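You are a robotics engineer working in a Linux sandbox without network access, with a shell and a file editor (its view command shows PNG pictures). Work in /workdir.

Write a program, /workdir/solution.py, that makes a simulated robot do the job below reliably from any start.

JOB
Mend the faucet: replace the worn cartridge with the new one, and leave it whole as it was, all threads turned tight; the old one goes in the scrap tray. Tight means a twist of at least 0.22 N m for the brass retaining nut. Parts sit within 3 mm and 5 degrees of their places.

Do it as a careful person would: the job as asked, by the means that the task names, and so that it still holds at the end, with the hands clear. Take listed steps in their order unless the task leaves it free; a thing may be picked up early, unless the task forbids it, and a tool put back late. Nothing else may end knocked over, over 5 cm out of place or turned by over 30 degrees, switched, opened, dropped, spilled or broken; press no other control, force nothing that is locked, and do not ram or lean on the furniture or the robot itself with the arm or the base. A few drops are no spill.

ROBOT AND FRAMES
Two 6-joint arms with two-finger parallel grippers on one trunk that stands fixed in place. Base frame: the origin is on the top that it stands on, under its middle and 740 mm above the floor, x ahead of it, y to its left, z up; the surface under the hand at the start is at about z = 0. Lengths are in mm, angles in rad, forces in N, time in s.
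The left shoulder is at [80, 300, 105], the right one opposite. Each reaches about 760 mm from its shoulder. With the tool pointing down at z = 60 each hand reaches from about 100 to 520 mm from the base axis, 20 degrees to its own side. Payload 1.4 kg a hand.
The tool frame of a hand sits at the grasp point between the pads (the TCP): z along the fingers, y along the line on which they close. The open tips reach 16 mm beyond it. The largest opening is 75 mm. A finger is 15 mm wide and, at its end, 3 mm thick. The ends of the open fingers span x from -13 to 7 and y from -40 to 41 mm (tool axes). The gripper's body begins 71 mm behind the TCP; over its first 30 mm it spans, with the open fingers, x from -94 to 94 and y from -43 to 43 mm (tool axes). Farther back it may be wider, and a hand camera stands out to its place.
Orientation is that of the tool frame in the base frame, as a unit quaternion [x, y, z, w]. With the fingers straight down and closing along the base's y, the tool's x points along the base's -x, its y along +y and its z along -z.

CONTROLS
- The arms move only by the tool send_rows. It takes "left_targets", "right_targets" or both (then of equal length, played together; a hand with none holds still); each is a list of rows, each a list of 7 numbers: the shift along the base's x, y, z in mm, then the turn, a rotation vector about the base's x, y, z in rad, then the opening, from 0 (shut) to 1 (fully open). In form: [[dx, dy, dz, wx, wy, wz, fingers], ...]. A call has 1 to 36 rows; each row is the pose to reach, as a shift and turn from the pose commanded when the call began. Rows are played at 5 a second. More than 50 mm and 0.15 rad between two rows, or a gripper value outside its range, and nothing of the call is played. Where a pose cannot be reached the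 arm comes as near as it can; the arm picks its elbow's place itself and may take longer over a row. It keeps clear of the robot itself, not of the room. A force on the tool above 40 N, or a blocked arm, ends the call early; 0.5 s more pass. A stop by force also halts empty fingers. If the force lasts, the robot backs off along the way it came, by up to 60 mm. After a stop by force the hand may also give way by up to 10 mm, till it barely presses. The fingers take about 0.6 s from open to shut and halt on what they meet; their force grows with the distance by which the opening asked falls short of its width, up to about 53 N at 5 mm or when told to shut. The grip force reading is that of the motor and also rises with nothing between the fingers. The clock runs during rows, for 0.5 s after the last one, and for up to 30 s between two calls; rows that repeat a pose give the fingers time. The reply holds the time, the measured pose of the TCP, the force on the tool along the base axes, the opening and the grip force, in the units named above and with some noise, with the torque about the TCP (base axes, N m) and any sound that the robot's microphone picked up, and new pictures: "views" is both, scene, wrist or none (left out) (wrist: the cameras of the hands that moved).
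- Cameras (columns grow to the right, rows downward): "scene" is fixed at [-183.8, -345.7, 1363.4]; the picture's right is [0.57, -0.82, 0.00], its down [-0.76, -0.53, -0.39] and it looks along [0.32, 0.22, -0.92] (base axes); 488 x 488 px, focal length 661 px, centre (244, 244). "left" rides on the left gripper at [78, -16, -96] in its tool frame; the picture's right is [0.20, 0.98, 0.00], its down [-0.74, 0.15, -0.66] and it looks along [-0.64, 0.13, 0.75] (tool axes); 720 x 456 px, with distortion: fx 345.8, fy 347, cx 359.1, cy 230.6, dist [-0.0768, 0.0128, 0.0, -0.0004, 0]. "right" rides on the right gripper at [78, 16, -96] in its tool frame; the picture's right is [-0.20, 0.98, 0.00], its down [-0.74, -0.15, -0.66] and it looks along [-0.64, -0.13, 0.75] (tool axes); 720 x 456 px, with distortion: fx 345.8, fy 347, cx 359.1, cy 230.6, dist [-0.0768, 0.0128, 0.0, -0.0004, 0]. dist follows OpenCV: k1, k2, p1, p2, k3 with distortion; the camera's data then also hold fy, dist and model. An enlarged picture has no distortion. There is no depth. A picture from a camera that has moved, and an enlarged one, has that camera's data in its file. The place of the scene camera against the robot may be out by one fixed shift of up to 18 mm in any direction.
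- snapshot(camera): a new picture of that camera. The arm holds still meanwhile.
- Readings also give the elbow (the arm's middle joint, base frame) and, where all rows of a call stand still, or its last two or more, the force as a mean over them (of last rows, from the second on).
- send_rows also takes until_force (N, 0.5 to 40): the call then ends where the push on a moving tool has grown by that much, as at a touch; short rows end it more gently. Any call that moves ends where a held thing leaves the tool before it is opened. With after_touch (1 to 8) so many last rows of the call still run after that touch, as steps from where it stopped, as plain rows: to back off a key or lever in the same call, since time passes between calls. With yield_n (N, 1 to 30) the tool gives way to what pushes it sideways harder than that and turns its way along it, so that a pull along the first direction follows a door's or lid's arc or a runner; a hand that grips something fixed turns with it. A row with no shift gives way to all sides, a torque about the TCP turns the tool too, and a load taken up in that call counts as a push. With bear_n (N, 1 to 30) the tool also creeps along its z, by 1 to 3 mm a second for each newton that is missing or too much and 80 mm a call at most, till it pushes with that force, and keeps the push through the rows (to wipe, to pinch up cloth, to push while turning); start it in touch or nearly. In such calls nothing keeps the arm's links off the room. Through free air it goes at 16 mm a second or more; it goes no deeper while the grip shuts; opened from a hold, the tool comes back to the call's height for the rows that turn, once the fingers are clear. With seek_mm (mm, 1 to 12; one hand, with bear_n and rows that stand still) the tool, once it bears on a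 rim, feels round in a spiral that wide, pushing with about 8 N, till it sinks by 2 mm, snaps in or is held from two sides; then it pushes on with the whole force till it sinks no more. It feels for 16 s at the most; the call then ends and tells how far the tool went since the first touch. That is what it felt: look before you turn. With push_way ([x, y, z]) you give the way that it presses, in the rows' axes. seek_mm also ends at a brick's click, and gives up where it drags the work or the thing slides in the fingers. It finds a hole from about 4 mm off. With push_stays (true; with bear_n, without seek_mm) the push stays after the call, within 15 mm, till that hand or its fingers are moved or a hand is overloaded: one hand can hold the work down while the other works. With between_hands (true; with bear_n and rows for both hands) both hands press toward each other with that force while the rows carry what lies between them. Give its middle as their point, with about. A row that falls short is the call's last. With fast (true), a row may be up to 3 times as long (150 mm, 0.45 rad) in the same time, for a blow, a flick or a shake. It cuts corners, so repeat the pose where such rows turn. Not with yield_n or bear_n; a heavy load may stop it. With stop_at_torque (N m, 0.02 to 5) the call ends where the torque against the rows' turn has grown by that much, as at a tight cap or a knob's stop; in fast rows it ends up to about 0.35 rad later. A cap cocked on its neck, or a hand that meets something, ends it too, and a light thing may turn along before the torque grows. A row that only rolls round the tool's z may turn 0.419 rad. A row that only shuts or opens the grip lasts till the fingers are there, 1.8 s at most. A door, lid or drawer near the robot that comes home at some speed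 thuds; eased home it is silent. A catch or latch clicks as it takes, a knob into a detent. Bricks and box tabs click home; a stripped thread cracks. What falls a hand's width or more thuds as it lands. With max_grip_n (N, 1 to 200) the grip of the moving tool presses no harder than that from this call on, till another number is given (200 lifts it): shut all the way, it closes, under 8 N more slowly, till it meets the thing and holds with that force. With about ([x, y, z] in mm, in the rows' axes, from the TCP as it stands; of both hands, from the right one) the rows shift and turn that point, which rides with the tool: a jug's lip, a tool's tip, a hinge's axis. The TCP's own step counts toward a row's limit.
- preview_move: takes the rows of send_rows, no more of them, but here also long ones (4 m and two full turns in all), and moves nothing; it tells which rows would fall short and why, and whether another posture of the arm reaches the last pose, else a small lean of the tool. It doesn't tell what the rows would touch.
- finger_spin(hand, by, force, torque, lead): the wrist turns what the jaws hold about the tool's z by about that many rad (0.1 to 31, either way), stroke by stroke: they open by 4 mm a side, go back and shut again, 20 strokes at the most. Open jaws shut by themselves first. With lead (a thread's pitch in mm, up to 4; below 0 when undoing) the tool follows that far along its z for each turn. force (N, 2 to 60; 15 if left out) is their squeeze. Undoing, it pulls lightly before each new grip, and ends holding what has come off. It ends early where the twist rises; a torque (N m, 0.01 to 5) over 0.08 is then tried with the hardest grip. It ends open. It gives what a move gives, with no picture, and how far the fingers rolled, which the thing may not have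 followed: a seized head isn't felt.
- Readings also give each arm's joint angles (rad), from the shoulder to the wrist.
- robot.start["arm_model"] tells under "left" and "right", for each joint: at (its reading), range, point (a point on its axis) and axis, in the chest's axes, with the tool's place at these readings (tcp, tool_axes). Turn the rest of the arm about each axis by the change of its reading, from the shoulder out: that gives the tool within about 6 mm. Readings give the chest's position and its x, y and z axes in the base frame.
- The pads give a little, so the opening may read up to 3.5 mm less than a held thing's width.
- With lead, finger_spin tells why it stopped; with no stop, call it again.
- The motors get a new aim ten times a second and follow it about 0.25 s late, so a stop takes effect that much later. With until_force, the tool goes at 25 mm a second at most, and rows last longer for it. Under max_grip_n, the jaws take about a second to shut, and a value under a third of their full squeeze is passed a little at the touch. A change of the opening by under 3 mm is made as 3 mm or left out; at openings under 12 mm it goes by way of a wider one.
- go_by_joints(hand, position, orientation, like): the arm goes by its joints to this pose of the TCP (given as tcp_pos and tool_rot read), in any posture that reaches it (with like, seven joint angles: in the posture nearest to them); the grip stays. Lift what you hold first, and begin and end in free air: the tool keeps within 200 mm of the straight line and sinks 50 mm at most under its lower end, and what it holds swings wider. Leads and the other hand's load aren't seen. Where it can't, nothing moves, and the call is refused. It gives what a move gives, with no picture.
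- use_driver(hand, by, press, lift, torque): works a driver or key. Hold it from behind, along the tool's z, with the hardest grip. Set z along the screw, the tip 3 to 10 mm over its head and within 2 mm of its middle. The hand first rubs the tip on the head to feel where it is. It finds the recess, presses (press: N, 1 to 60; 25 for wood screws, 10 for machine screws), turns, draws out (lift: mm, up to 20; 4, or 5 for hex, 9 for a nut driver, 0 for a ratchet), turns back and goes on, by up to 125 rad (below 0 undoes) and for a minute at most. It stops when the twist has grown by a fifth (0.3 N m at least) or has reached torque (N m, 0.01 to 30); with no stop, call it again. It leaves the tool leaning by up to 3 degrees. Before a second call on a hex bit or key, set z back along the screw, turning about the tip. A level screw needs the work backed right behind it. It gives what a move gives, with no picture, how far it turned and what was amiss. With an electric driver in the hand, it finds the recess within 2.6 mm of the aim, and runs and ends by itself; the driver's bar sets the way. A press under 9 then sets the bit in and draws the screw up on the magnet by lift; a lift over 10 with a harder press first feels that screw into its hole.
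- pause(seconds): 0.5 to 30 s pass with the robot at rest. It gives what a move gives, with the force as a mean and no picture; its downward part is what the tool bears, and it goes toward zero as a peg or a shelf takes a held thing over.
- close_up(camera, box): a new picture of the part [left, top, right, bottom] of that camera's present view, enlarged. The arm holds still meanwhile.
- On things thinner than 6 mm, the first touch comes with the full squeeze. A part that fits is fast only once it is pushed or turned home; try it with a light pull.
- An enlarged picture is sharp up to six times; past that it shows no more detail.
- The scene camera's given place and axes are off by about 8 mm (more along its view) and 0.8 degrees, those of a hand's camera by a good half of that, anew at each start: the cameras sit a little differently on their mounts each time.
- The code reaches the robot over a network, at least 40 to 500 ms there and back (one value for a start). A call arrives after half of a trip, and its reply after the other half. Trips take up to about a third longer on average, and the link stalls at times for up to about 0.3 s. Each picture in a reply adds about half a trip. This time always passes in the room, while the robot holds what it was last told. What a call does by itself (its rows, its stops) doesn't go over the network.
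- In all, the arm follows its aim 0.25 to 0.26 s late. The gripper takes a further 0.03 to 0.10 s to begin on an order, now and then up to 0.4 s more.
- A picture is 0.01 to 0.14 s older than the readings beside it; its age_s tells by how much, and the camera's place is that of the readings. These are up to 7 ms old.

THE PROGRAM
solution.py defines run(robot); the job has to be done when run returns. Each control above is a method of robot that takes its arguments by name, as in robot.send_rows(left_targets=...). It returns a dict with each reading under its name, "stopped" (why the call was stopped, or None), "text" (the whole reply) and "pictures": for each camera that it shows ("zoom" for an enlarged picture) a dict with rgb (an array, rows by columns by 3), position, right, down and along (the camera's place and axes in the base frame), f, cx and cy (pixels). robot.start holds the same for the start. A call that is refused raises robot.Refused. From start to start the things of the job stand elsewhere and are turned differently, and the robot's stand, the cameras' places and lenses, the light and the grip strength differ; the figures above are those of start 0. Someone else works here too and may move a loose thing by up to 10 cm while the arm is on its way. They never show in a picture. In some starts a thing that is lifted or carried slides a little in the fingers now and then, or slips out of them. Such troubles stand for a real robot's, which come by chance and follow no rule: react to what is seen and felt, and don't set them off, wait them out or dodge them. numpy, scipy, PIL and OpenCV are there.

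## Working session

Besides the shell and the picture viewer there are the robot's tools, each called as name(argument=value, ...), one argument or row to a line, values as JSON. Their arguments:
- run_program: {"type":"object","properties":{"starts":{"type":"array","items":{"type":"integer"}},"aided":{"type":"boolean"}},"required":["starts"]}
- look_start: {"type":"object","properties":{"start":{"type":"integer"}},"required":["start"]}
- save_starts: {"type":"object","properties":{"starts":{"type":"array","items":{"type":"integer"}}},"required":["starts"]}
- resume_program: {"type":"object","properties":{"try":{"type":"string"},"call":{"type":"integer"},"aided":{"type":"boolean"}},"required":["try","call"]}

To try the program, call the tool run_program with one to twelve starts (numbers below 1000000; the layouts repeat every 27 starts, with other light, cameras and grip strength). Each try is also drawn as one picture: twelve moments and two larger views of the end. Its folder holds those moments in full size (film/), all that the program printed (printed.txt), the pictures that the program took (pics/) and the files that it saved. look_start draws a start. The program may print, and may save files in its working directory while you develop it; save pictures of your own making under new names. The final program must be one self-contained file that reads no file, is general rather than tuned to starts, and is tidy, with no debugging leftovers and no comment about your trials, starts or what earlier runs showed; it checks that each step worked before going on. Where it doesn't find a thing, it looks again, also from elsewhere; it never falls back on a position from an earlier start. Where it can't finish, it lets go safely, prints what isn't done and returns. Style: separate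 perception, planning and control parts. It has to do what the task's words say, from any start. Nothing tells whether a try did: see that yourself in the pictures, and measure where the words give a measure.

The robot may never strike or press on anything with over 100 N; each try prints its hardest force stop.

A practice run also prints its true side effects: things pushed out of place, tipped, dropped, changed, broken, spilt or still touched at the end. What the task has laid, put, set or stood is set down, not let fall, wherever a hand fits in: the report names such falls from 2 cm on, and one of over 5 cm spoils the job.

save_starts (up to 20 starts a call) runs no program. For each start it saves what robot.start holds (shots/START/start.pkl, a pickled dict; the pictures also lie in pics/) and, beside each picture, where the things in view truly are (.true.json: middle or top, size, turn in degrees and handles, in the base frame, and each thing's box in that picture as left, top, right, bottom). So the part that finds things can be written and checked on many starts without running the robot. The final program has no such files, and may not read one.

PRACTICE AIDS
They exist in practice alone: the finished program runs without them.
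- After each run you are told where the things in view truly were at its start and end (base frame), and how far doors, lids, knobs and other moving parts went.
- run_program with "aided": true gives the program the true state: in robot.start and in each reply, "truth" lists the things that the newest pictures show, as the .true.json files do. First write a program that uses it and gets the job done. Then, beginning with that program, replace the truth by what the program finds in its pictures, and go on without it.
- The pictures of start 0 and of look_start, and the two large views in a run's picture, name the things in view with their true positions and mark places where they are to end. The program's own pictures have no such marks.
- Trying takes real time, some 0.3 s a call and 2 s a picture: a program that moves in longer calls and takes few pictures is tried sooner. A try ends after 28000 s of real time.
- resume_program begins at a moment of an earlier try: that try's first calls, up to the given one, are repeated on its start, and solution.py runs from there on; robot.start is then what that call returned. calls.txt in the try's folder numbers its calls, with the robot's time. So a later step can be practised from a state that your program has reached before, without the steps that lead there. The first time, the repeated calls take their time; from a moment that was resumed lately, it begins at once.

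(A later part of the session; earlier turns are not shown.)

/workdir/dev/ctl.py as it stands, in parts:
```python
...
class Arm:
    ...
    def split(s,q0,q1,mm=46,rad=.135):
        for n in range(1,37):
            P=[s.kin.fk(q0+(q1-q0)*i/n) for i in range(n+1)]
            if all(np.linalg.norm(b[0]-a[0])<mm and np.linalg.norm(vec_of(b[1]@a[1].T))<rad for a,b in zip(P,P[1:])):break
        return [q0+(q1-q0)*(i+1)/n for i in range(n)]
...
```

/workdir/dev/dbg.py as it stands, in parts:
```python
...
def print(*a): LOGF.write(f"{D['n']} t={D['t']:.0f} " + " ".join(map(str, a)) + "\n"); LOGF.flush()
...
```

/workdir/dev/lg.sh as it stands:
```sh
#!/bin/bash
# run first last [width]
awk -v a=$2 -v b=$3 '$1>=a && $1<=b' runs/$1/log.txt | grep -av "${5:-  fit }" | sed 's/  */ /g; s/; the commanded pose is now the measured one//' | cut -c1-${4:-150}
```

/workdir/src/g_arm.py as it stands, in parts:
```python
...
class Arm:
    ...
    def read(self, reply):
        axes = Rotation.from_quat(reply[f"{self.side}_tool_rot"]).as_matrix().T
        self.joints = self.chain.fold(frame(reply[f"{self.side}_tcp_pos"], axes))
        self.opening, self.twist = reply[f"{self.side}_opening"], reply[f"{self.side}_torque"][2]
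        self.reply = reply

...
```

run_program(
  starts=[50,63,64,65,66,67,69,72,75,77,82,87],
  aided=true,
)

```text
start 50: the program ran to its end; ended at 1120 s after 572 calls; force stops 0; side effects: none; picture: runs/035_start50/film.png
truly, at the start (base frame, mm): old kitchen faucet middle [227.0, -51.0, 64.0], turned -132.0 degrees; new cartridge middle [247.0, -396.0, 38.0], turned 161.0 degrees; chrome dome middle [148.0, -78.0, 129.0], turned -132.0 degrees; faucet lever middle [123.0, -55.0, 155.0], turned -132.0 degrees; faucet scrap top [354.0, 206.0, 4.0], turned -124.0 degrees; scrap tray middle [354.0, 206.0, 15.0], turned -124.0 degrees; spare part board middle [290.0, -351.0, 8.0], turned -112.0 degrees; leaflet middle [501.0, -130.0, 133.0], turned -91.0 degrees; work light cord middle [769.0, -486.0, 52.0]
truly, at the end (base frame, mm): old kitchen faucet middle [227.0, -51.0, 64.0], turned -132.0 degrees; chrome dome middle [148.0, -78.0, 129.0], turned -132.0 degrees; faucet lever middle [124.0, -55.0, 155.0], turned -133.0 degrees; worn cartridge middle [345.0, 204.0, 42.0], turned -78.0 degrees; faucet scrap top [354.0, 206.0, 4.0], turned -124.0 degrees; spare part board middle [289.0, -351.0, 8.0], turned -113.0 degrees; scrap tray middle [354.0, 206.0, 15.0], turned -124.0 degrees; leaflet middle [503.0, -130.0, 133.0], turned -90.0 degrees
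10/10 troubles 2 tests 1 bugs 0 t=1120 real 6077

start 63: the program ran to its end; ended at 816 s after 488 calls; force stops 0; side effects: none; picture: runs/035_start63/film.png
truly, at the start (base frame, mm): old kitchen faucet middle [261.0, -147.0, 64.0], turned -108.0 degrees; new cartridge middle [440.0, -350.0, 17.0], turned 98.0 degrees; chrome dome middle [201.0, -204.0, 129.0], turned -108.0 degrees; faucet lever middle [169.0, -194.0, 155.0], turned -108.0 degrees; faucet scrap top [262.0, 251.0, 4.0], turned -73.0 degrees; spare part board middle [339.0, -394.0, 8.0], turned -80.0 degrees; scrap tray middle [262.0, 251.0, 15.0], turned -73.0 degrees; leaflet middle [544.0, -9.0, 133.0], turned -87.0 degrees
truly, at the end (base frame, mm): old kitchen faucet middle [261.0, -147.0, 64.0], turned -108.0 degrees; chrome dome middle [201.0, -204.0, 129.0], turned -107.0 degrees; faucet lever middle [169.0, -194.0, 155.0], turned -108.0 degrees; worn cartridge middle [270.0, 248.0, 42.0], turned 3.0 degrees; faucet scrap top [262.0, 251.0, 4.0], turned -73.0 degrees; spare part board middle [339.0, -394.0, 8.0], turned -80.0 degrees; scrap tray middle [262.0, 251.0, 15.0], turned -73.0 degrees
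10/10 troubles 0 tests 0 bugs 0 t=815 real 4878

start 64: the program ran to its end; ended at 958 s after 477 calls; force stops 0; side effects: none; picture: runs/035_start64/film.png
truly, at the start (base frame, mm): old kitchen faucet middle [279.0, -68.0, 64.0], turned -46.0 degrees; new cartridge middle [365.0, -317.0, 17.0], turned -78.0 degrees; chrome dome middle [300.0, -148.0, 129.0], turned -46.0 degrees; faucet lever middle [276.0, -171.0, 155.0], turned -46.0 degrees; scrap tray middle [340.0, 228.0, 15.0], turned -105.0 degrees; spare part board middle [260.0, -312.0, 8.0], turned -88.0 degrees; leaflet middle [547.0, 48.0, 133.0], turned -92.0 degrees; work light cord middle [819.0, -386.0, 52.0]
truly, at the end (base frame, mm): old kitchen faucet middle [279.0, -68.0, 64.0], turned -46.0 degrees; chrome dome middle [300.0, -148.0, 129.0], turned -46.0 degrees; faucet lever middle [277.0, -171.0, 155.0], turned -45.0 degrees; worn cartridge middle [340.0, 223.0, 42.0], turned -1.0 degrees; spare part board middle [260.0, -312.0, 8.0], turned -88.0 degrees; scrap tray middle [340.0, 228.0, 15.0], turned -105.0 degrees
10/10 troubles 0 tests 0 bugs 0 t=958 real 5766

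start 65: the program ran to its end; ended at 2261 s after 1098 calls; force stops 0; side effects: none; picture: runs/035_start65/film.png
truly, at the start (base frame, mm): old kitchen faucet middle [265.0, 19.0, 64.0], turned -71.0 degrees; new cartridge middle [421.0, -185.0, 18.0], turned -56.0 degrees; chrome dome middle [251.0, -63.0, 129.0], turned -71.0 degrees; faucet lever middle [220.0, -74.0, 155.0], turned -71.0 degrees; faucet scrap top [333.0, 438.0, 4.0], turned -58.0 degrees; spare part board middle [327.0, -225.0, 8.0], turned -84.0 degrees; scrap tray middle [333.0, 438.0, 15.0], turned -58.0 degrees; leaflet middle [554.0, 164.0, 133.0], turned -89.0 degrees; work light cord middle [819.0, -286.0, 52.0]
truly, at the end (base frame, mm): old kitchen faucet middle [265.0, 19.0, 64.0], turned -71.0 degrees; chrome dome middle [251.0, -63.0, 129.0], turned -71.0 degrees; faucet lever middle [220.0, -74.0, 155.0], turned -71.0 degrees; worn cartridge middle [330.0, 441.0, 42.0], turned -133.0 degrees; faucet scrap top [333.0, 438.0, 4.0], turned -58.0 degrees; scrap tray middle [333.0, 438.0, 15.0], turned -58.0 degrees; spare part board middle [327.0, -225.0, 8.0], turned -84.0 degrees; leaflet middle [554.0, 164.0, 133.0], turned -89.0 degrees
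10/10 troubles 11 tests 0 bugs 0 t=2261 real 10353

start 66: the program ran to its end; ended at 795 s after 458 calls; force stops 0; side effects: none; picture: runs/035_start66/film.png
truly, at the start (base frame, mm): old kitchen faucet middle [245.0, 38.0, 64.0], turned -72.0 degrees; new cartridge middle [385.0, -207.0, 38.0], turned 110.0 degrees; chrome dome middle [229.0, -44.0, 129.0], turned -72.0 degrees; faucet lever middle [198.0, -54.0, 155.0], turned -72.0 degrees; faucet scrap top [277.0, 324.0, 4.0], turned -81.0 degrees; scrap tray middle [277.0, 324.0, 15.0], turned -81.0 degrees; spare part board middle [282.0, -188.0, 8.0], turned -112.0 degrees; leaflet middle [552.0, 70.0, 133.0], turned -89.0 degrees; work light cord middle [819.0, -336.0, 52.0]
truly, at the end (base frame, mm): old kitchen faucet middle [245.0, 38.0, 64.0], turned -72.0 degrees; chrome dome middle [229.0, -44.0, 129.0], turned -150.0 degrees; faucet lever middle [197.0, -54.0, 155.0], turned -72.0 degrees; worn cartridge middle [273.0, 315.0, 42.0], turned -6.0 degrees; faucet scrap top [277.0, 324.0, 4.0], turned -81.0 degrees; scrap tray middle [277.0, 324.0, 15.0], turned -81.0 degrees; spare part board middle [282.0, -188.0, 8.0], turned -112.0 degrees
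10/10 troubles 2 tests 1 bugs 0 t=795 real 4947

start 67: the program ran to its end; ended at 842 s after 510 calls; force stops 0; side effects: none; picture: runs/035_start67/film.png
truly, at the start (base frame, mm): old kitchen faucet middle [230.0, -99.0, 64.0], turned -105.0 degrees; new cartridge middle [334.0, -361.0, 38.0], turned -154.0 degrees; chrome dome middle [172.0, -158.0, 129.0], turned -105.0 degrees; faucet lever middle [140.0, -150.0, 155.0], turned -105.0 degrees; faucet scrap top [372.0, 187.0, 4.0], turned -103.0 degrees; scrap tray middle [372.0, 187.0, 15.0], turned -103.0 degrees; leaflet middle [545.0, -157.0, 133.0], turned -90.0 degrees; spare part board middle [325.0, -475.0, 8.0], turned -56.0 degrees
truly, at the end (base frame, mm): old kitchen faucet middle [230.0, -99.0, 64.0], turned -105.0 degrees; chrome dome middle [172.0, -158.0, 129.0], turned -104.0 degrees; faucet lever middle [140.0, -150.0, 155.0], turned -105.0 degrees; worn cartridge middle [371.0, 181.0, 42.0], turned -56.0 degrees; faucet scrap top [372.0, 187.0, 4.0], turned -103.0 degrees; spare part board middle [325.0, -475.0, 8.0], turned -56.0 degrees; scrap tray middle [372.0, 187.0, 15.0], turned -103.0 degrees; leaflet middle [545.0, -157.0, 133.0], turned -90.0 degrees
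10/10 troubles 1 tests 0 bugs 0 t=842 real 5090

start 69: the program ran to its end; ended at 760 s after 441 calls; force stops 0; side effects: none; picture: runs/035_start69/film.png
truly, at the start (base frame, mm): old kitchen faucet middle [254.0, 35.0, 64.0], turned -67.0 degrees; new cartridge middle [254.0, -331.0, 17.0], turned -104.0 degrees; chrome dome middle [245.0, -48.0, 129.0], turned -67.0 degrees; faucet lever middle [215.0, -61.0, 155.0], turned -67.0 degrees; faucet scrap top [292.0, 292.0, 4.0], turned -115.0 degrees; scrap tray middle [292.0, 292.0, 15.0], turned -115.0 degrees; spare part board middle [292.0, -224.0, 8.0], turned -117.0 degrees; leaflet middle [540.0, 138.0, 133.0], turned -92.0 degrees; work light cord middle [819.0, -286.0, 52.0]
truly, at the end (base frame, mm): old kitchen faucet middle [254.0, 35.0, 64.0], turned -67.0 degrees; chrome dome middle [245.0, -48.0, 129.0], turned -68.0 degrees; faucet lever middle [215.0, -61.0, 155.0], turned -67.0 degrees; worn cartridge middle [289.0, 287.0, 42.0], turned -9.0 degrees; faucet scrap top [292.0, 292.0, 4.0], turned -115.0 degrees; scrap tray middle [292.0, 292.0, 15.0], turned -115.0 degrees; spare part board middle [292.0, -224.0, 8.0], turned -117.0 degrees; leaflet middle [540.0, 138.0, 133.0], turned -92.0 degrees
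10/10 troubles 0 tests 0 bugs 0 t=760 real 4779

start 72: the program ran to its end; ended at 239 s after 99 calls; force stops 0; side effects: none; picture: runs/035_start72/film.png
truly, at the start (base frame, mm): old kitchen faucet middle [213.0, 73.0, 64.0], turned -141.0 degrees; new cartridge middle [321.0, -342.0, 38.0], turned -115.0 degrees; chrome dome middle [132.0, 59.0, 129.0], turned -141.0 degrees; faucet lever middle [111.0, 85.0, 155.0], turned -141.0 degrees; faucet scrap top [334.0, 329.0, 4.0], turned -68.0 degrees; scrap tray middle [334.0, 329.0, 15.0], turned -68.0 degrees; spare part board middle [266.0, -227.0, 8.0], turned -63.0 degrees; leaflet middle [489.0, 16.0, 133.0], turned -88.0 degrees; work light cord middle [769.0, -386.0, 52.0]
truly, at the end (base frame, mm): old kitchen faucet middle [213.0, 73.0, 64.0], turned -141.0 degrees; new cartridge middle [321.0, -342.0, 38.0], turned -115.0 degrees; chrome dome middle [132.0, 59.0, 129.0], turned -141.0 degrees; faucet lever middle [-1.0, 83.0, 11.0], turned -67.0 degrees; worn cartridge middle [132.0, 59.0, 117.0], turned -141.0 degrees; faucet scrap top [334.0, 329.0, 4.0], turned -68.0 degrees; scrap tray middle [334.0, 329.0, 15.0], turned -68.0 degrees; spare part board middle [266.0, -227.0, 8.0], turned -63.0 degrees
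1/10 troubles 7 tests 0 bugs 0 t=238 real 804

start 75: the program ran to its end; ended at 858 s after 422 calls; force stops 0; side effects: none; picture: runs/035_start75/film.png
truly, at the start (base frame, mm): old kitchen faucet middle [274.0, 99.0, 64.0], turned -73.0 degrees; new cartridge middle [276.0, -134.0, 38.0], turned 91.0 degrees; chrome dome middle [257.0, 18.0, 129.0], turned -73.0 degrees; faucet lever middle [225.0, 8.0, 155.0], turned -73.0 degrees; faucet scrap top [275.0, 415.0, 4.0], turned -90.0 degrees; scrap tray middle [275.0, 415.0, 15.0], turned -90.0 degrees; leaflet middle [510.0, 100.0, 133.0], turned -90.0 degrees; spare part board middle [210.0, -183.0, 8.0], turned -80.0 degrees; work light cord middle [769.0, -286.0, 52.0]
truly, at the end (base frame, mm): old kitchen faucet middle [274.0, 99.0, 64.0], turned -73.0 degrees; chrome dome middle [257.0, 18.0, 129.0], turned -73.0 degrees; faucet lever middle [226.0, 8.0, 155.0], turned -72.0 degrees; worn cartridge middle [272.0, 405.0, 42.0], turned 11.0 degrees; faucet scrap top [275.0, 415.0, 4.0], turned -90.0 degrees; scrap tray middle [275.0, 415.0, 15.0], turned -90.0 degrees; spare part board middle [210.0, -183.0, 8.0], turned -80.0 degrees; leaflet middle [510.0, 100.0, 133.0], turned -90.0 degrees
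10/10 troubles 0 tests 0 bugs 0 t=858 real 5089

start 77: the program ran to its end; ended at 1125 s after 556 calls; force stops 0; side effects: none; picture: runs/035_start77/film.png
truly, at the start (base frame, mm): old kitchen faucet middle [227.0, -51.0, 64.0], turned -132.0 degrees; new cartridge middle [247.0, -396.0, 38.0], turned 161.0 degrees; chrome dome middle [148.0, -78.0, 129.0], turned -132.0 degrees; faucet lever middle [123.0, -55.0, 155.0], turned -132.0 degrees; faucet scrap top [354.0, 206.0, 4.0], turned -124.0 degrees; scrap tray middle [354.0, 206.0, 15.0], turned -124.0 degrees; spare part board middle [290.0, -351.0, 8.0], turned -112.0 degrees; leaflet middle [501.0, -130.0, 133.0], turned -91.0 degrees
truly, at the end (base frame, mm): old kitchen faucet middle [227.0, -51.0, 64.0], turned -132.0 degrees; chrome dome middle [148.0, -78.0, 129.0], turned -132.0 degrees; faucet lever middle [123.0, -55.0, 155.0], turned -132.0 degrees; worn cartridge middle [350.0, 204.0, 42.0], turned -76.0 degrees; faucet scrap top [354.0, 206.0, 4.0], turned -124.0 degrees; spare part board middle [290.0, -350.0, 8.0], turned -113.0 degrees; scrap tray middle [354.0, 206.0, 15.0], turned -124.0 degrees; leaflet middle [501.0, -130.0, 133.0], turned -91.0 degrees
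10/10 troubles 4 tests 0 bugs 0 t=1125 real 6303

start 82: the program ran to its end; ended at 774 s after 406 calls; force stops 0; side effects: none; picture: runs/035_start82/film.png
truly, at the start (base frame, mm): old kitchen faucet middle [229.0, 94.0, 64.0], turned -138.0 degrees; new cartridge middle [336.0, -241.0, 38.0], turned 95.0 degrees; chrome dome middle [148.0, 76.0, 129.0], turned -138.0 degrees; faucet lever middle [126.0, 101.0, 155.0], turned -138.0 degrees; faucet scrap top [344.0, 377.0, 4.0], turned -103.0 degrees; scrap tray middle [344.0, 377.0, 15.0], turned -103.0 degrees; spare part board middle [268.0, -138.0, 8.0], turned -87.0 degrees; leaflet middle [554.0, 85.0, 133.0], turned -91.0 degrees; work light cord middle [819.0, -236.0, 52.0]
truly, at the end (base frame, mm): old kitchen faucet middle [229.0, 95.0, 64.0], turned -138.0 degrees; chrome dome middle [148.0, 76.0, 129.0], turned -139.0 degrees; faucet lever middle [125.0, 101.0, 155.0], turned -137.0 degrees; worn cartridge middle [339.0, 372.0, 42.0], turned -58.0 degrees; faucet scrap top [344.0, 377.0, 4.0], turned -103.0 degrees; scrap tray middle [344.0, 377.0, 15.0], turned -103.0 degrees; spare part board middle [268.0, -138.0, 8.0], turned -87.0 degrees
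10/10 troubles 0 tests 0 bugs 0 t=774 real 4870

start 87: the program ran to its end; ended at 1259 s after 680 calls; force stops 0; side effects: none; picture: runs/035_start87/film.png
truly, at the start (base frame, mm): old kitchen faucet middle [223.0, -13.0, 64.0], turned -115.0 degrees; new cartridge middle [266.0, -473.0, 17.0], turned 12.0 degrees; chrome dome middle [156.0, -62.0, 129.0], turned -115.0 degrees; faucet lever middle [126.0, -47.0, 155.0], turned -115.0 degrees; faucet scrap top [251.0, 237.0, 4.0], turned -64.0 degrees; leaflet middle [497.0, -223.0, 133.0], turned -92.0 degrees; scrap tray middle [251.0, 237.0, 15.0], turned -64.0 degrees; spare part board middle [263.0, -369.0, 8.0], turned -78.0 degrees
truly, at the end (base frame, mm): old kitchen faucet middle [223.0, -13.0, 64.0], turned -115.0 degrees; chrome dome middle [156.0, -62.0, 129.0], turned -115.0 degrees; faucet lever middle [126.0, -48.0, 155.0], turned -114.0 degrees; worn cartridge middle [269.0, 238.0, 42.0], turned 101.0 degrees; faucet scrap top [251.0, 237.0, 4.0], turned -64.0 degrees; spare part board middle [259.0, -369.0, 8.0], turned -78.0 degrees; scrap tray middle [251.0, 237.0, 15.0], turned -64.0 degrees; leaflet middle [504.0, -222.0, 133.0], turned -92.0 degrees
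10/10 troubles 5 tests 1 bugs 0 t=1259 real 6497
```

```bash
cd /workdir; bash dev/lg.sh 035_start72 40 99 190 'fit ' | head -70; for s in 50 65 66 67 77 87; do echo == $s; grep -a "Trouble\|TESTDROP" runs/035_start$s/log.txt | cut -c1-150; done
```

```text
40 t=60 travel left [180 92 225] [-3.9 2.6 -0.5 0.0 0.3 -1.2]
42 t=66 travel left [198 103 225] [0.0 -2.9 -1.5 -0.4 -0.1 -0.1]
44 t=72 travel left [271 415 215] [-2.4 -0.7 -1.0 -0.2 1.0 0.4]
45 t=80 travel left [146 81 222] [-4.3 1.2 1.1 -0.6 0.6 -1.6]
47 t=85 travel left [165 75 222] [-1.4 0.4 -0.4 -0.1 0.1 -0.1]
48 t=85 offsets [0.2 -0.1 0.4 -3.3 0.6 -0.2] [152.4 65.1 0.0]
49 t=92 travel left [271 415 215] [-1.0 2.6 -0.4 0.8 0.7 0.4]
50 t=97 travel right [149 51 222] [-2.1 1.5 -0.4 -0.1 0.7 0.9]
52 t=102 travel right [165 51 222] [-0.1 0.7 0.1 -0.1 -0.1 0.1]
53 t=102 offsets [-0.8 0.9 -0.8 -1.6 2.9 0.2] [152.3 59.1 0.0]
53 t=102 search right new cartridge
54 t=113 travel right [286 -396 220] [1.4 -3.4 -0.0 -1.3 -0.7 0.3]
55 t=113 suspects [329 -363 18] T [321.0, -342.0, 38.0] yaw -115.0 tilt 10 z [-4.0, 80.0]
56 t=116 travel right [294 -275 148] [0.5 1.4 -0.8 0.3 -0.1 -0.0]
59 t=122 travel right [259 -425 148] [-0.2 -1.5 1.0 0.0 -0.2 -0.1]
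61 t=122 identify [57, 60] [329 -363 18] 0.77 [324 -358 46] tilt 10 T [321.0, -342.0, 38.0] yaw -115.0 tilt 10 z [-4.0, 80.0]
61 t=122 novelty 0.00
61 t=122 Done: stand the new cartridge up.
61 t=122 pick right lever lean 16 at [152 59 164] tilt 0
62 t=132 travel right [153 56 215] [1.0 -1.1 -1.1 -0.5 0.0 -0.1]
64 t=132 see lever True [151.9 58.6 162.6] tilt 0 T [111.0, 85.0, 155.0] yaw -141.0 tilt 0 z [144.0, 167.0]
67 t=136 see lever True [151.6 58.6 163.3] tilt 0 T [111.0, 85.0, 155.0] yaw -141.0 tilt 0 z [144.0, 167.0]
68 t=140 settle [0.6 -0.8 -2.1 -0.4 0.1 -0.1] sag [-1.2 2.3 2.3 0.7 0.6 -0.1]
69 t=143 settle [-0.3 1.9 0.8 0.3 -0.1 0.0] sag [-0.0 2.8 -0.2 -2.4 0.0 -0.2]
70 t=144 shut 34.6 35.0 57.7
70 t=144 lift_off take lever
71 t=146 slide z=187.8 push 0 [1.7 -0.4 -22.4 -3.2 0.4 0.0] f [-2 -3 -13]
72 t=148 ! send_rows heard: pop, thud | stopped in row 5 (right hand): the held thing left the tool
72 t=148 Trouble: a part slipped from the fingers.
77 t=157 travel right [271 -415 215] [-1.1 -0.4 -1.3 -0.0 0.1 -0.0]
77 t=157 search left lever
78 t=163 travel left [174 99 228] [-3.9 -1.6 1.6 -0.8 -0.3 -1.1]
81 t=171 travel left [111 71 228] [-0.7 -0.6 -1.3 1.2 -0.2 -0.4]
83 t=171 identify [79, 82] [152 59 168] 0.41 [123 67 185] tilt 3 T [-1.0, 83.0, 11.0] yaw -67.0 tilt 179 z [-1.0, 24.0]
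84 t=190 travel left [187 87 223] [-0.9 1.9 -1.4 1.2 0.2 -0.4]
85 t=190 suspects T [-1.0, 83.0, 11.0] yaw -67.0 tilt 179 z [-1.0, 24.0]
86 t=197 travel left [198 85 224] [-2.3 -1.3 -2.6 0.2 -0.3 -0.7]
87 t=197 suspects [60 99 18] [109 -40 18] T [-1.0, 83.0, 11.0] yaw -67.0 tilt 179 z [-1.0, 24.0]
88 t=199 travel left [198 85 224] [-1.4 0.0 -1.9 0.5 -0.1 -0.6]
91 t=206 travel left [187 87 223] [-2.0 0.6 -1.4 1.1 0.5 -0.8]
93 t=206 identify [89, 92] [60 99 18] 0.66 [42 91 -22] tilt 96 T [-1.0, 83.0, 11.0] yaw -67.0 tilt 179 z [-1.0, 24.0]
93 t=206 novelty 0.02
93 t=206 pick left lever lean 96 ROUGH at [42 91 -22] tilt 96
94 t=230 travel left [37 103 40] [0.6 0.7 0.1 0.6 -1.0 0.1]
96 t=230 see lever True [34.8 94.6 -42.4] tilt 89 T [-1.0, 83.0, 11.0] yaw -67.0 tilt 179 z [-1.0, 24.0]
96 t=230 Trouble: the lever is out of reach.
96 t=230 Trouble: the lever is out of reach.
96 t=230 Trouble: the lever is out of reach.
96 t=230 Trouble: the lever is out of reach.
96 t=230 Trouble: the lever is out of reach.
96 t=230 Trouble: the lever is out of reach.
96 t=230 Stopped: the lever is out of reach. Not done: take the lever off, take the dome off, unscrew the nut, take the worn cartridge out, put the new cartridge in, screw the nut on tight, 
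97 t=238 travel left [271 415 215] [-5.9 -0.9 -0.7 0.4 1.6 0.1]
== 50
73 t=157   TESTDROP lever  [315 -216 181]
75 t=160 Trouble: a part was let slip.
320 t=664 Trouble: the new cartridge is not down in its seat.
== 65
218 t=418 Trouble: a part slipped from the fingers.
263 t=511 Trouble: the fingers do not get to the worn cartridge.
281 t=563 Trouble: the fingers do not get to the worn cartridge.
325 t=708 Trouble: the fingers do not get to the worn cartridge.
526 t=1252 Trouble: the fingers do not get to the new cartridge.
544 t=1291 Trouble: the fingers do not get to the new cartridge.
562 t=1335 Trouble: the fingers do not get to the new cartridge.
580 t=1383 Trouble: the fingers do not get to the new cartridge.
710 t=1575 Trouble: the new cartridge does not go onto the faucet.
737 t=1618 Trouble: a part slipped from the fingers.
865 t=1836 Trouble: a part slipped from the fingers.
== 66
200 t=359 Trouble: a part slipped from the fingers.
378 t=686   TESTDROP dome  [237 -42 181]
380 t=689 Trouble: a part was let slip.
== 67
237 t=422 Trouble: the new cartridge does not go onto the faucet.
== 77
229 t=472 Trouble: the new cartridge is not to be seen over the faucet.
240 t=490 Trouble: the new cartridge is not where it was.
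251 t=522 Trouble: the new cartridge is not where it was.
260 t=545 Trouble: a pose is out of reach.
== 87
214 t=405 Trouble: a part slipped from the fingers.
281 t=536 Trouble: the fingers do not get to the worn cartridge.
301 t=594 Trouble: the fingers do not get to the worn cartridge.
430 t=808 Trouble: a part slipped from the fingers.
629 t=1151   TESTDROP lever toss [345 -275 212]
631 t=1154 Trouble: a part was let slip.
```

View /workdir/runs/035_start72/film.png

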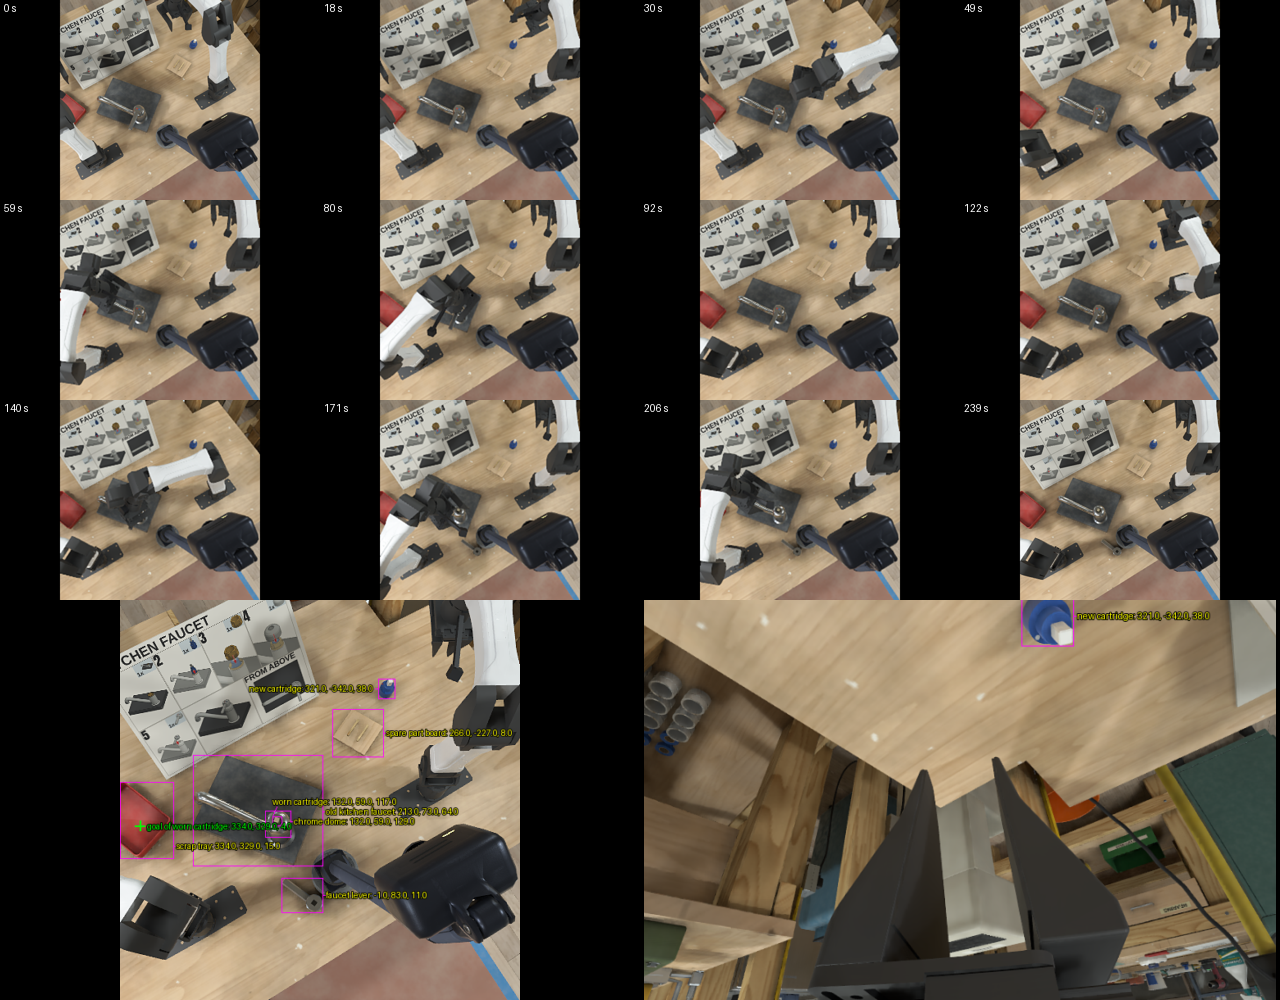

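```bash
cd /workdir; bash dev/lg.sh 035_start65 205 345 175 'fit \|travel' | head -100
```

```text
205 t=395 slide z=84.9 push 0 [-0.4 -0.1 0.4 -0.2 -0.1 -0.3] f [0 -0 -1]
207 t=395 see nut True [333.2 -448.5 16.2] tilt 1 T [322.0, -448.0, 11.0] yaw 120.0 tilt 0 z [0.0, 22.0]
207 t=395 Done: unscrew the nut.
208 t=399 pick left worn cartridge lean 16 at [260 -61 126] tilt 0
211 t=403 see worn cartridge True [260.2 -60.4 126.0] tilt 0 T [251.0, -63.0, 117.0] yaw -71.0 tilt 0 z [77.0, 156.0]
214 t=407 see worn cartridge True [260.6 -59.5 126.2] tilt 0 T [251.0, -63.0, 117.0] yaw -71.0 tilt 0 z [77.0, 156.0]
215 t=411 settle [-0.5 1.3 0.2 0.4 0.2 0.2] sag [-0.2 -1.5 1.4 2.6 0.1 -0.1]
216 t=412 shut 22.7 22.4 56.1
216 t=412 lift_off take worn cartridge
217 t=415 slide z=197.5 push 0 [0.1 0.1 -3.3 0.6 0.3 -0.1] f [-1 2 -3]
218 t=418 ! send_rows heard: thud | stopped in row 6 (left hand): the held thing left the tool
218 t=418 Trouble: a part slipped from the fingers.
220 t=420 search left worn cartridge
224 t=427 suspects [274 31 48] [243 41 48] [405 -142 18] [439 -150 18] [382 -176 18] [416 -176 18] [450 -184 18] [311 -210 18] [420 -210 18] [303 -275 18] [322 -312 18] [288 -
230 t=437 identify [226, 229] [274 31 48] 0.62 [249 50 56] tilt 89 T [245.0, 37.0, 50.0] yaw -112.0 tilt 90 z [32.0, 67.0]
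230 t=437 novelty 0.09
230 t=437 pick left worn cartridge lean 90 at [249 50 56] tilt 89
233 t=454 see worn cartridge True [242.1 44.3 54.2] tilt 91 T [245.0, 37.0, 50.0] yaw -112.0 tilt 90 z [32.0, 67.0]
236 t=457 see worn cartridge True [242.4 43.6 49.7] tilt 92 T [245.0, 37.0, 50.0] yaw -112.0 tilt 90 z [32.0, 67.0]
237 t=461 settle [2.9 -0.9 -1.3 -0.2 -0.7 0.1] sag [-2.9 2.3 -0.9 -2.6 1.6 0.0]
238 t=464 settle [3.1 -1.2 0.1 -0.3 -1.0 0.0] sag [-5.4 3.7 -4.2 -6.9 2.9 0.1]
239 t=468 settle [2.7 -0.8 0.0 -0.1 -0.9 0.1] sag [-8.0 5.1 -6.9 -8.0 4.3 0.1]
240 t=470 shut 32.6 33.7 55.4
240 t=470 lift_off take worn cartridge
241 t=472 slide z=104.8 push 0 [1.4 6.9 -9.4 2.1 -0.5 -0.7] f [-1 4 -7]
242 t=474 slide z=104.8 push 8 [3.4 7.3 -2.4 2.0 -1.4 -0.7] f [0 3 -9]
242 t=474 set_down worn cartridge [310 267 17]
245 t=478 see worn cartridge True [285.1 271.6 47.5] tilt 94 T [293.0, 265.0, 48.0] yaw 141.0 tilt 94 z [28.0, 69.0]
246 t=481 slide z=31.5 push 0 [-5.6 -1.8 -1.1 -0.2 0.5 -0.3] f [-2 1 -1]
247 t=483 slide z=25.5 push 0 [-3.1 -0.2 1.8 -0.1 0.5 -0.6] f [-2 1 0]
248 t=484 slide z=19.5 push 0 [-2.9 -0.7 7.3 0.0 0.4 -0.3] f [1 -1 8]
251 t=488 slide z=77.2 push 0 [-5.5 -0.5 -0.6 0.2 1.0 -0.3] f [-0 0 -2]
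253 t=488 see worn cartridge True [288.5 272.4 20.4] tilt 90 T [298.0, 266.0, 18.0] yaw 74.0 tilt 90 z [-1.0, 36.0]
253 t=488 pick left worn cartridge lean 90 at [288 272 20] tilt 90
256 t=493 see worn cartridge True [289.4 273.5 19.3] tilt 90 T [298.0, 266.0, 18.0] yaw 74.0 tilt 90 z [-1.0, 36.0]
259 t=496 see worn cartridge True [289.8 273.0 17.4] tilt 90 T [298.0, 266.0, 18.0] yaw 74.0 tilt 90 z [-1.0, 36.0]
260 t=501 settle [-5.2 -1.9 -0.2 -0.1 0.8 -0.7] sag [-8.0 5.1 -6.9 -8.0 4.3 0.1]
261 t=504 settle [-4.8 -1.6 -0.4 -0.0 0.7 -0.7] sag [-8.0 5.1 -6.9 -8.0 4.3 0.1]
262 t=507 settle [-5.1 -1.8 -0.6 0.1 0.8 -0.4] sag [-8.0 5.1 -6.9 -8.0 4.3 0.1]
263 t=511 settle [-5.8 -1.5 -0.5 -0.2 0.8 -0.6] sag [-8.0 5.1 -6.9 -8.0 4.3 0.1]
263 t=511 Trouble: the fingers do not get to the worn cartridge.
263 t=511 search left worn cartridge
265 t=516 suspects [306 271 18] [329 244 18] [340 278 18] [272 267 18] [287 301 18] T [298.0, 266.0, 18.0] yaw 74.0 tilt 90 z [-1.0, 36.0]
271 t=530 identify [267, 270] [306 271 18] 0.61 [288 281 20] tilt 90 T [298.0, 266.0, 18.0] yaw 74.0 tilt 90 z [-1.0, 36.0]
271 t=530 novelty 0.04
271 t=530 pick left worn cartridge lean 60 at [288 281 20] tilt 90
274 t=545 see worn cartridge True [290.3 272.3 15.7] tilt 90 T [298.0, 266.0, 18.0] yaw 74.0 tilt 90 z [-1.0, 36.0]
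277 t=549 see worn cartridge True [290.5 271.3 14.6] tilt 90 T [298.0, 266.0, 18.0] yaw 74.0 tilt 90 z [-1.0, 36.0]
278 t=553 settle [-6.1 -1.8 -3.6 -0.1 1.1 -0.3] sag [-8.0 5.1 -6.9 -8.0 4.3 0.1]
279 t=556 settle [-5.2 -2.0 -3.2 -0.1 1.0 -0.6] sag [-8.0 5.1 -6.9 -8.0 4.3 0.1]
280 t=560 settle [-5.1 -1.9 -2.3 -0.1 0.8 -0.6] sag [-8.0 5.1 -6.9 -8.0 4.3 0.1]
281 t=563 settle [-5.2 -2.1 -2.8 -0.0 1.0 -0.5] sag [-8.0 5.1 -6.9 -8.0 4.3 0.1]
281 t=563 Trouble: the fingers do not get to the worn cartridge.
281 t=563 search left worn cartridge
283 t=568 suspects [306 271 18] [329 244 18] [340 278 18] [272 259 18] [314 305 18] [279 293 18] T [298.0, 266.0, 18.0] yaw 74.0 tilt 90 z [-1.0, 36.0]
289 t=583 identify [285, 288] [306 271 18] 0.54 [290 278 19] tilt 91 T [298.0, 266.0, 18.0] yaw 74.0 tilt 90 z [-1.0, 36.0]
289 t=583 novelty 0.05
295 t=610 identify [291, 294] [329 244 18] 0.56 [293 277 22] tilt 91 T [298.0, 266.0, 18.0] yaw 74.0 tilt 90 z [-1.0, 36.0]
295 t=610 novelty 0.08
301 t=631 identify [297, 300] [340 278 18] 0.59 [289 271 22] tilt 90 T [298.0, 266.0, 18.0] yaw 74.0 tilt 90 z [-1.0, 36.0]
301 t=631 novelty 0.05
307 t=651 identify [303, 306] [272 259 18] 0.39 [300 274 13] tilt 28 T [298.0, 266.0, 18.0] yaw 74.0 tilt 90 z [-1.0, 36.0]
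307 t=651 novelty 0.00
309 t=664 suspects [308 263 18] [301 297 18] [342 267 18] [274 256 18] [327 233 18] T [298.0, 266.0, 18.0] yaw 74.0 tilt 90 z [-1.0, 36.0]
315 t=674 identify [311, 314] [301 297 18] 0.60 [288 271 19] tilt 90 T [298.0, 266.0, 18.0] yaw 74.0 tilt 90 z [-1.0, 36.0]
315 t=674 novelty 0.07
315 t=674 pick left worn cartridge lean 90 at [288 271 19] tilt 90
318 t=690 see worn cartridge True [289.3 272.7 19.0] tilt 90 T [298.0, 266.0, 18.0] yaw 74.0 tilt 90 z [-1.0, 36.0]
321 t=694 see worn cartridge True [289.7 273.1 17.4] tilt 90 T [298.0, 266.0, 18.0] yaw 74.0 tilt 90 z [-1.0, 36.0]
322 t=698 settle [-5.7 -0.9 -0.5 -0.1 0.8 -0.6] sag [-8.0 5.1 -6.9 -8.0 4.3 0.1]
323 t=701 settle [-5.2 -1.0 -0.4 -0.0 0.8 -0.6] sag [-8.0 5.1 -6.9 -8.0 4.3 0.1]
324 t=705 settle [-5.5 -1.4 -0.4 -0.2 0.9 -0.4] sag [-8.0 5.1 -6.9 -8.0 4.3 0.1]
325 t=708 settle [-4.4 -2.4 -0.7 -0.1 0.9 -0.7] sag [-8.0 5.1 -6.9 -8.0 4.3 0.1]
325 t=708 Trouble: the fingers do not get to the worn cartridge.
325 t=708 search left worn cartridge
327 t=713 suspects [306 271 18] [329 244 18] [340 278 18] [272 259 18] [314 305 18] [279 293 18] T [298.0, 266.0, 18.0] yaw 74.0 tilt 90 z [-1.0, 36.0]
333 t=728 identify [329, 332] [306 271 18] 0.50 [291 278 19] tilt 91 T [298.0, 266.0, 18.0] yaw 74.0 tilt 90 z [-1.0, 36.0]
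333 t=728 novelty 0.05
339 t=752 identify [335, 338] [329 244 18] 0.51 [293 276 22] tilt 92 T [298.0, 266.0, 18.0] yaw 74.0 tilt 90 z [-1.0, 36.0]
339 t=752 novelty 0.07
345 t=771 identify [341, 344] [340 278 18] 0.48 [342 256 19] tilt 89 T [298.0, 266.0, 18.0] yaw 74.0 tilt 90 z [-1.0, 36.0]
345 t=771 novelty 0.01
```

```bash
cd /workdir; python3 - <<'E'
import re,glob,numpy as np
np.set_printoptions(precision=1,suppress=True)
for f in sorted(glob.glob('runs/03[45]_*/log.txt')):
    R=[(np.array(m[1].split(),float),np.array(m[2].split(),float)) for m in re.finditer(r'settle \[(.*?)\] sag \[(.*?)\]',open(f,errors='ignore').read())]
    M=np.array([np.linalg.norm(r[0][:3]) for r in R]);S=np.array([r[1] for r in R])
    print(f[5:16],len(R),'miss med %.1f >5:%d'%(np.median(M),(M>5).sum()),'mean',S.mean(0)[:5],'max',abs(S).max(0)[:5])
E
bash dev/lg.sh 035_start87 262 302 150 'fit \|travel\|suspects' | head -40
```

```text
034_start44 36 miss med 1.0 >5:0 mean [ 0.6  4.   2.2 -1.6 -0.4] max [2.8 7.6 5.2 3.6 1.9]
034_start49 41 miss med 1.3 >5:0 mean [ 0.   3.3  2.7 -0.   0.1] max [2.8 8.  6.1 4.6 1.6]
034_start50 1 miss med 0.8 >5:0 mean [-0.5  0.9  1.1  0.1  0.4] max [0.5 0.9 1.1 0.1 0.4]
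034_start51 20 miss med 0.8 >5:0 mean [-0.4  2.6  3.  -0.1  0.4] max [1.3 5.1 5.7 2.7 1.4]
034_start52 26 miss med 1.8 >5:1 mean [-2.4  3.5  1.9  0.3  2.3] max [8.  8.  6.9 5.4 8. ]
034_start54 28 miss med 1.0 >5:0 mean [ 0.2  1.9  2.6  0.3 -0.8] max [1.8 5.  4.7 2.8 2.1]
034_start55 29 miss med 1.3 >5:0 mean [0.2 3.  2.4 0.9 0.4] max [6.  8.  5.8 5.9 3.9]
034_start56 21 miss med 1.2 >5:0 mean [-1.5  2.8  2.6  0.4  0.9] max [5.7 8.  5.7 8.  3.3]
034_start58 36 miss med 0.9 >5:0 mean [-0.1  2.4  2.  -0.   0.3] max [1.9 5.6 4.9 7.2 1.9]
034_start59 27 miss med 1.7 >5:1 mean [0.2 2.8 3.5 3.  0.2] max [1.8 6.8 8.  8.  1.4]
034_start60 35 miss med 1.0 >5:0 mean [-0.2  2.9  3.  -0.3  0.4] max [2.  5.5 6.8 4.4 1.9]
034_start62 28 miss med 1.0 >5:0 mean [ 0.5  3.1  3.2  0.8 -0.6] max [1.8 7.1 8.  8.  1.5]
035_start50 39 miss med 1.2 >5:1 mean [-0.8  1.3  2.  -0.   1.9] max [8.  8.  7.7 8.  8. ]
035_start63 35 miss med 1.4 >5:0 mean [0.3 2.1 1.9 1.8 0.3] max [2.3 4.7 4.9 6.1 3.6]
035_start64 29 miss med 1.5 >5:0 mean [-0.1  3.2  2.8  0.2 -0.4] max [2.3 7.7 6.5 4.  2.1]
035_start65 103 miss med 4.5 >5:49 mean [-1.6  5.  -2.  -3.1  0.8] max [8.  8.  7.5 8.  4.3]
035_start66 31 miss med 1.4 >5:2 mean [ 0.8  2.3  3.5  1.4 -0.1] max [2.7 6.5 8.  8.  1.6]
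035_start67 30 miss med 1.0 >5:0 mean [ 0.3  1.5  3.5  1.  -0.4] max [1.7 4.5 6.2 4.6 1.8]
035_start69 20 miss med 1.3 >5:0 mean [0.3 2.8 2.  0.9 0.2] max [1.8 5.4 3.8 3.4 1.4]
035_start72 2 miss med 2.2 >5:0 mean [-0.6  2.5  1.  -0.8  0.3] max [1.2 2.8 2.3 2.4 0.6]
035_start75 27 miss med 1.1 >5:0 mean [ 0.8  3.9  3.8  1.5 -0.2] max [3.2 8.  8.  4.1 1.6]
035_start77 42 miss med 1.1 >5:0 mean [ 1.9 -0.1  2.6  0.2  2.1] max [5.1 8.  8.  8.  6.9]
035_start82 18 miss med 1.2 >5:0 mean [-0.4  2.2  1.8 -0.3  0.2] max [2.7 5.8 4.1 4.  1.4]
035_start87 59 miss med 1.5 >5:3 mean [-0.3  4.3  1.9 -0.3  2.4] max [6.6 8.  6.7 8.  7.2]
262 t=498 slide z=62.4 push 0 [1.6 0.2 -2.8 0.7 0.3 0.3] f [-0 1 1]
263 t=499 slide z=56.4 push 0 [2.4 -0.7 -0.7 -0.1 -0.3 0.5] f [0 0 1]
264 t=500 slide z=50.4 push 0 [2.4 0.4 2.9 0.8 0.6 -0.0] f [1 -1 4]
265 t=502 slide z=44.4 push 0 [1.6 1.8 9.1 1.9 0.7 0.2] f [1 -2 9]
268 t=506 slide z=103.9 push 0 [2.1 -0.3 1.1 0.2 0.2 0.3] f [-1 -1 -2]
270 t=506 see worn cartridge True [221.5 -226.9 45.0] tilt 12 T [221.0, -222.0, 38.0] yaw 106.0 tilt 10 z [-4.0, 80.0]
271 t=512 pick left worn cartridge lean 35 at [222 -227 45] tilt 12
274 t=518 see worn cartridge True [225.5 -223.2 48.9] tilt 11 T [221.0, -222.0, 38.0] yaw 106.0 tilt 10 z [-4.0, 80.0]
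277 t=522 see worn cartridge True [224.6 -223.8 49.0] tilt 11 T [221.0, -222.0, 38.0] yaw 106.0 tilt 10 z [-4.0, 80.0]
278 t=526 settle [0.7 -0.5 3.2 -0.4 -0.3 0.0] sag [-0.6 -3.2 -0.5 1.2 0.2 -0.0]
279 t=529 settle [-0.3 0.7 -3.0 0.2 0.2 -0.0] sag [-0.4 -0.3 1.2 1.5 0.1 -0.1]
280 t=532 settle [-0.6 1.2 -6.4 0.6 0.2 -0.1] sag [-0.4 -0.3 1.2 1.5 0.1 -0.1]
281 t=536 settle [-1.2 -1.3 -3.1 0.2 0.1 -0.1] sag [1.3 4.2 1.0 -1.6 -0.5 0.5]
281 t=536 Trouble: the fingers do not get to the worn cartridge.
282 t=542 search right worn cartridge
290 t=554 identify [286, 289] [229 -218 18] 0.69 [226 -225 50] tilt 12 T [221.0, -222.0, 38.0] yaw 106.0 tilt 10 z [-4.0, 80.0]
290 t=554 novelty 0.10
291 t=572 pick left worn cartridge lean 30 at [226 -225 50] tilt 12
294 t=577 see worn cartridge True [225.9 -220.8 47.7] tilt 11 T [221.0, -222.0, 38.0] yaw 106.0 tilt 10 z [-4.0, 80.0]
297 t=581 see worn cartridge True [225.1 -222.3 47.8] tilt 10 T [221.0, -222.0, 38.0] yaw 106.0 tilt 10 z [-4.0, 80.0]
298 t=585 settle [-0.4 1.7 -2.3 0.6 0.2 0.1] sag [0.9 5.3 3.7 1.1 -0.4 0.6]
299 t=588 settle [0.6 -2.3 2.6 -0.3 -0.2 -0.3] sag [1.4 4.4 0.2 -2.6 -0.5 0.4]
300 t=591 settle [0.4 0.9 4.9 -0.2 -0.2 0.0] sag [1.4 4.4 0.2 -2.6 -0.5 0.4]
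301 t=594 settle [0.2 0.5 5.0 0.0 -0.1 0.0] sag [1.4 4.4 0.2 -2.6 -0.5 0.4]
301 t=594 Trouble: the fingers do not get to the worn cartridge.
302 t=601 search right worn cartridge
```

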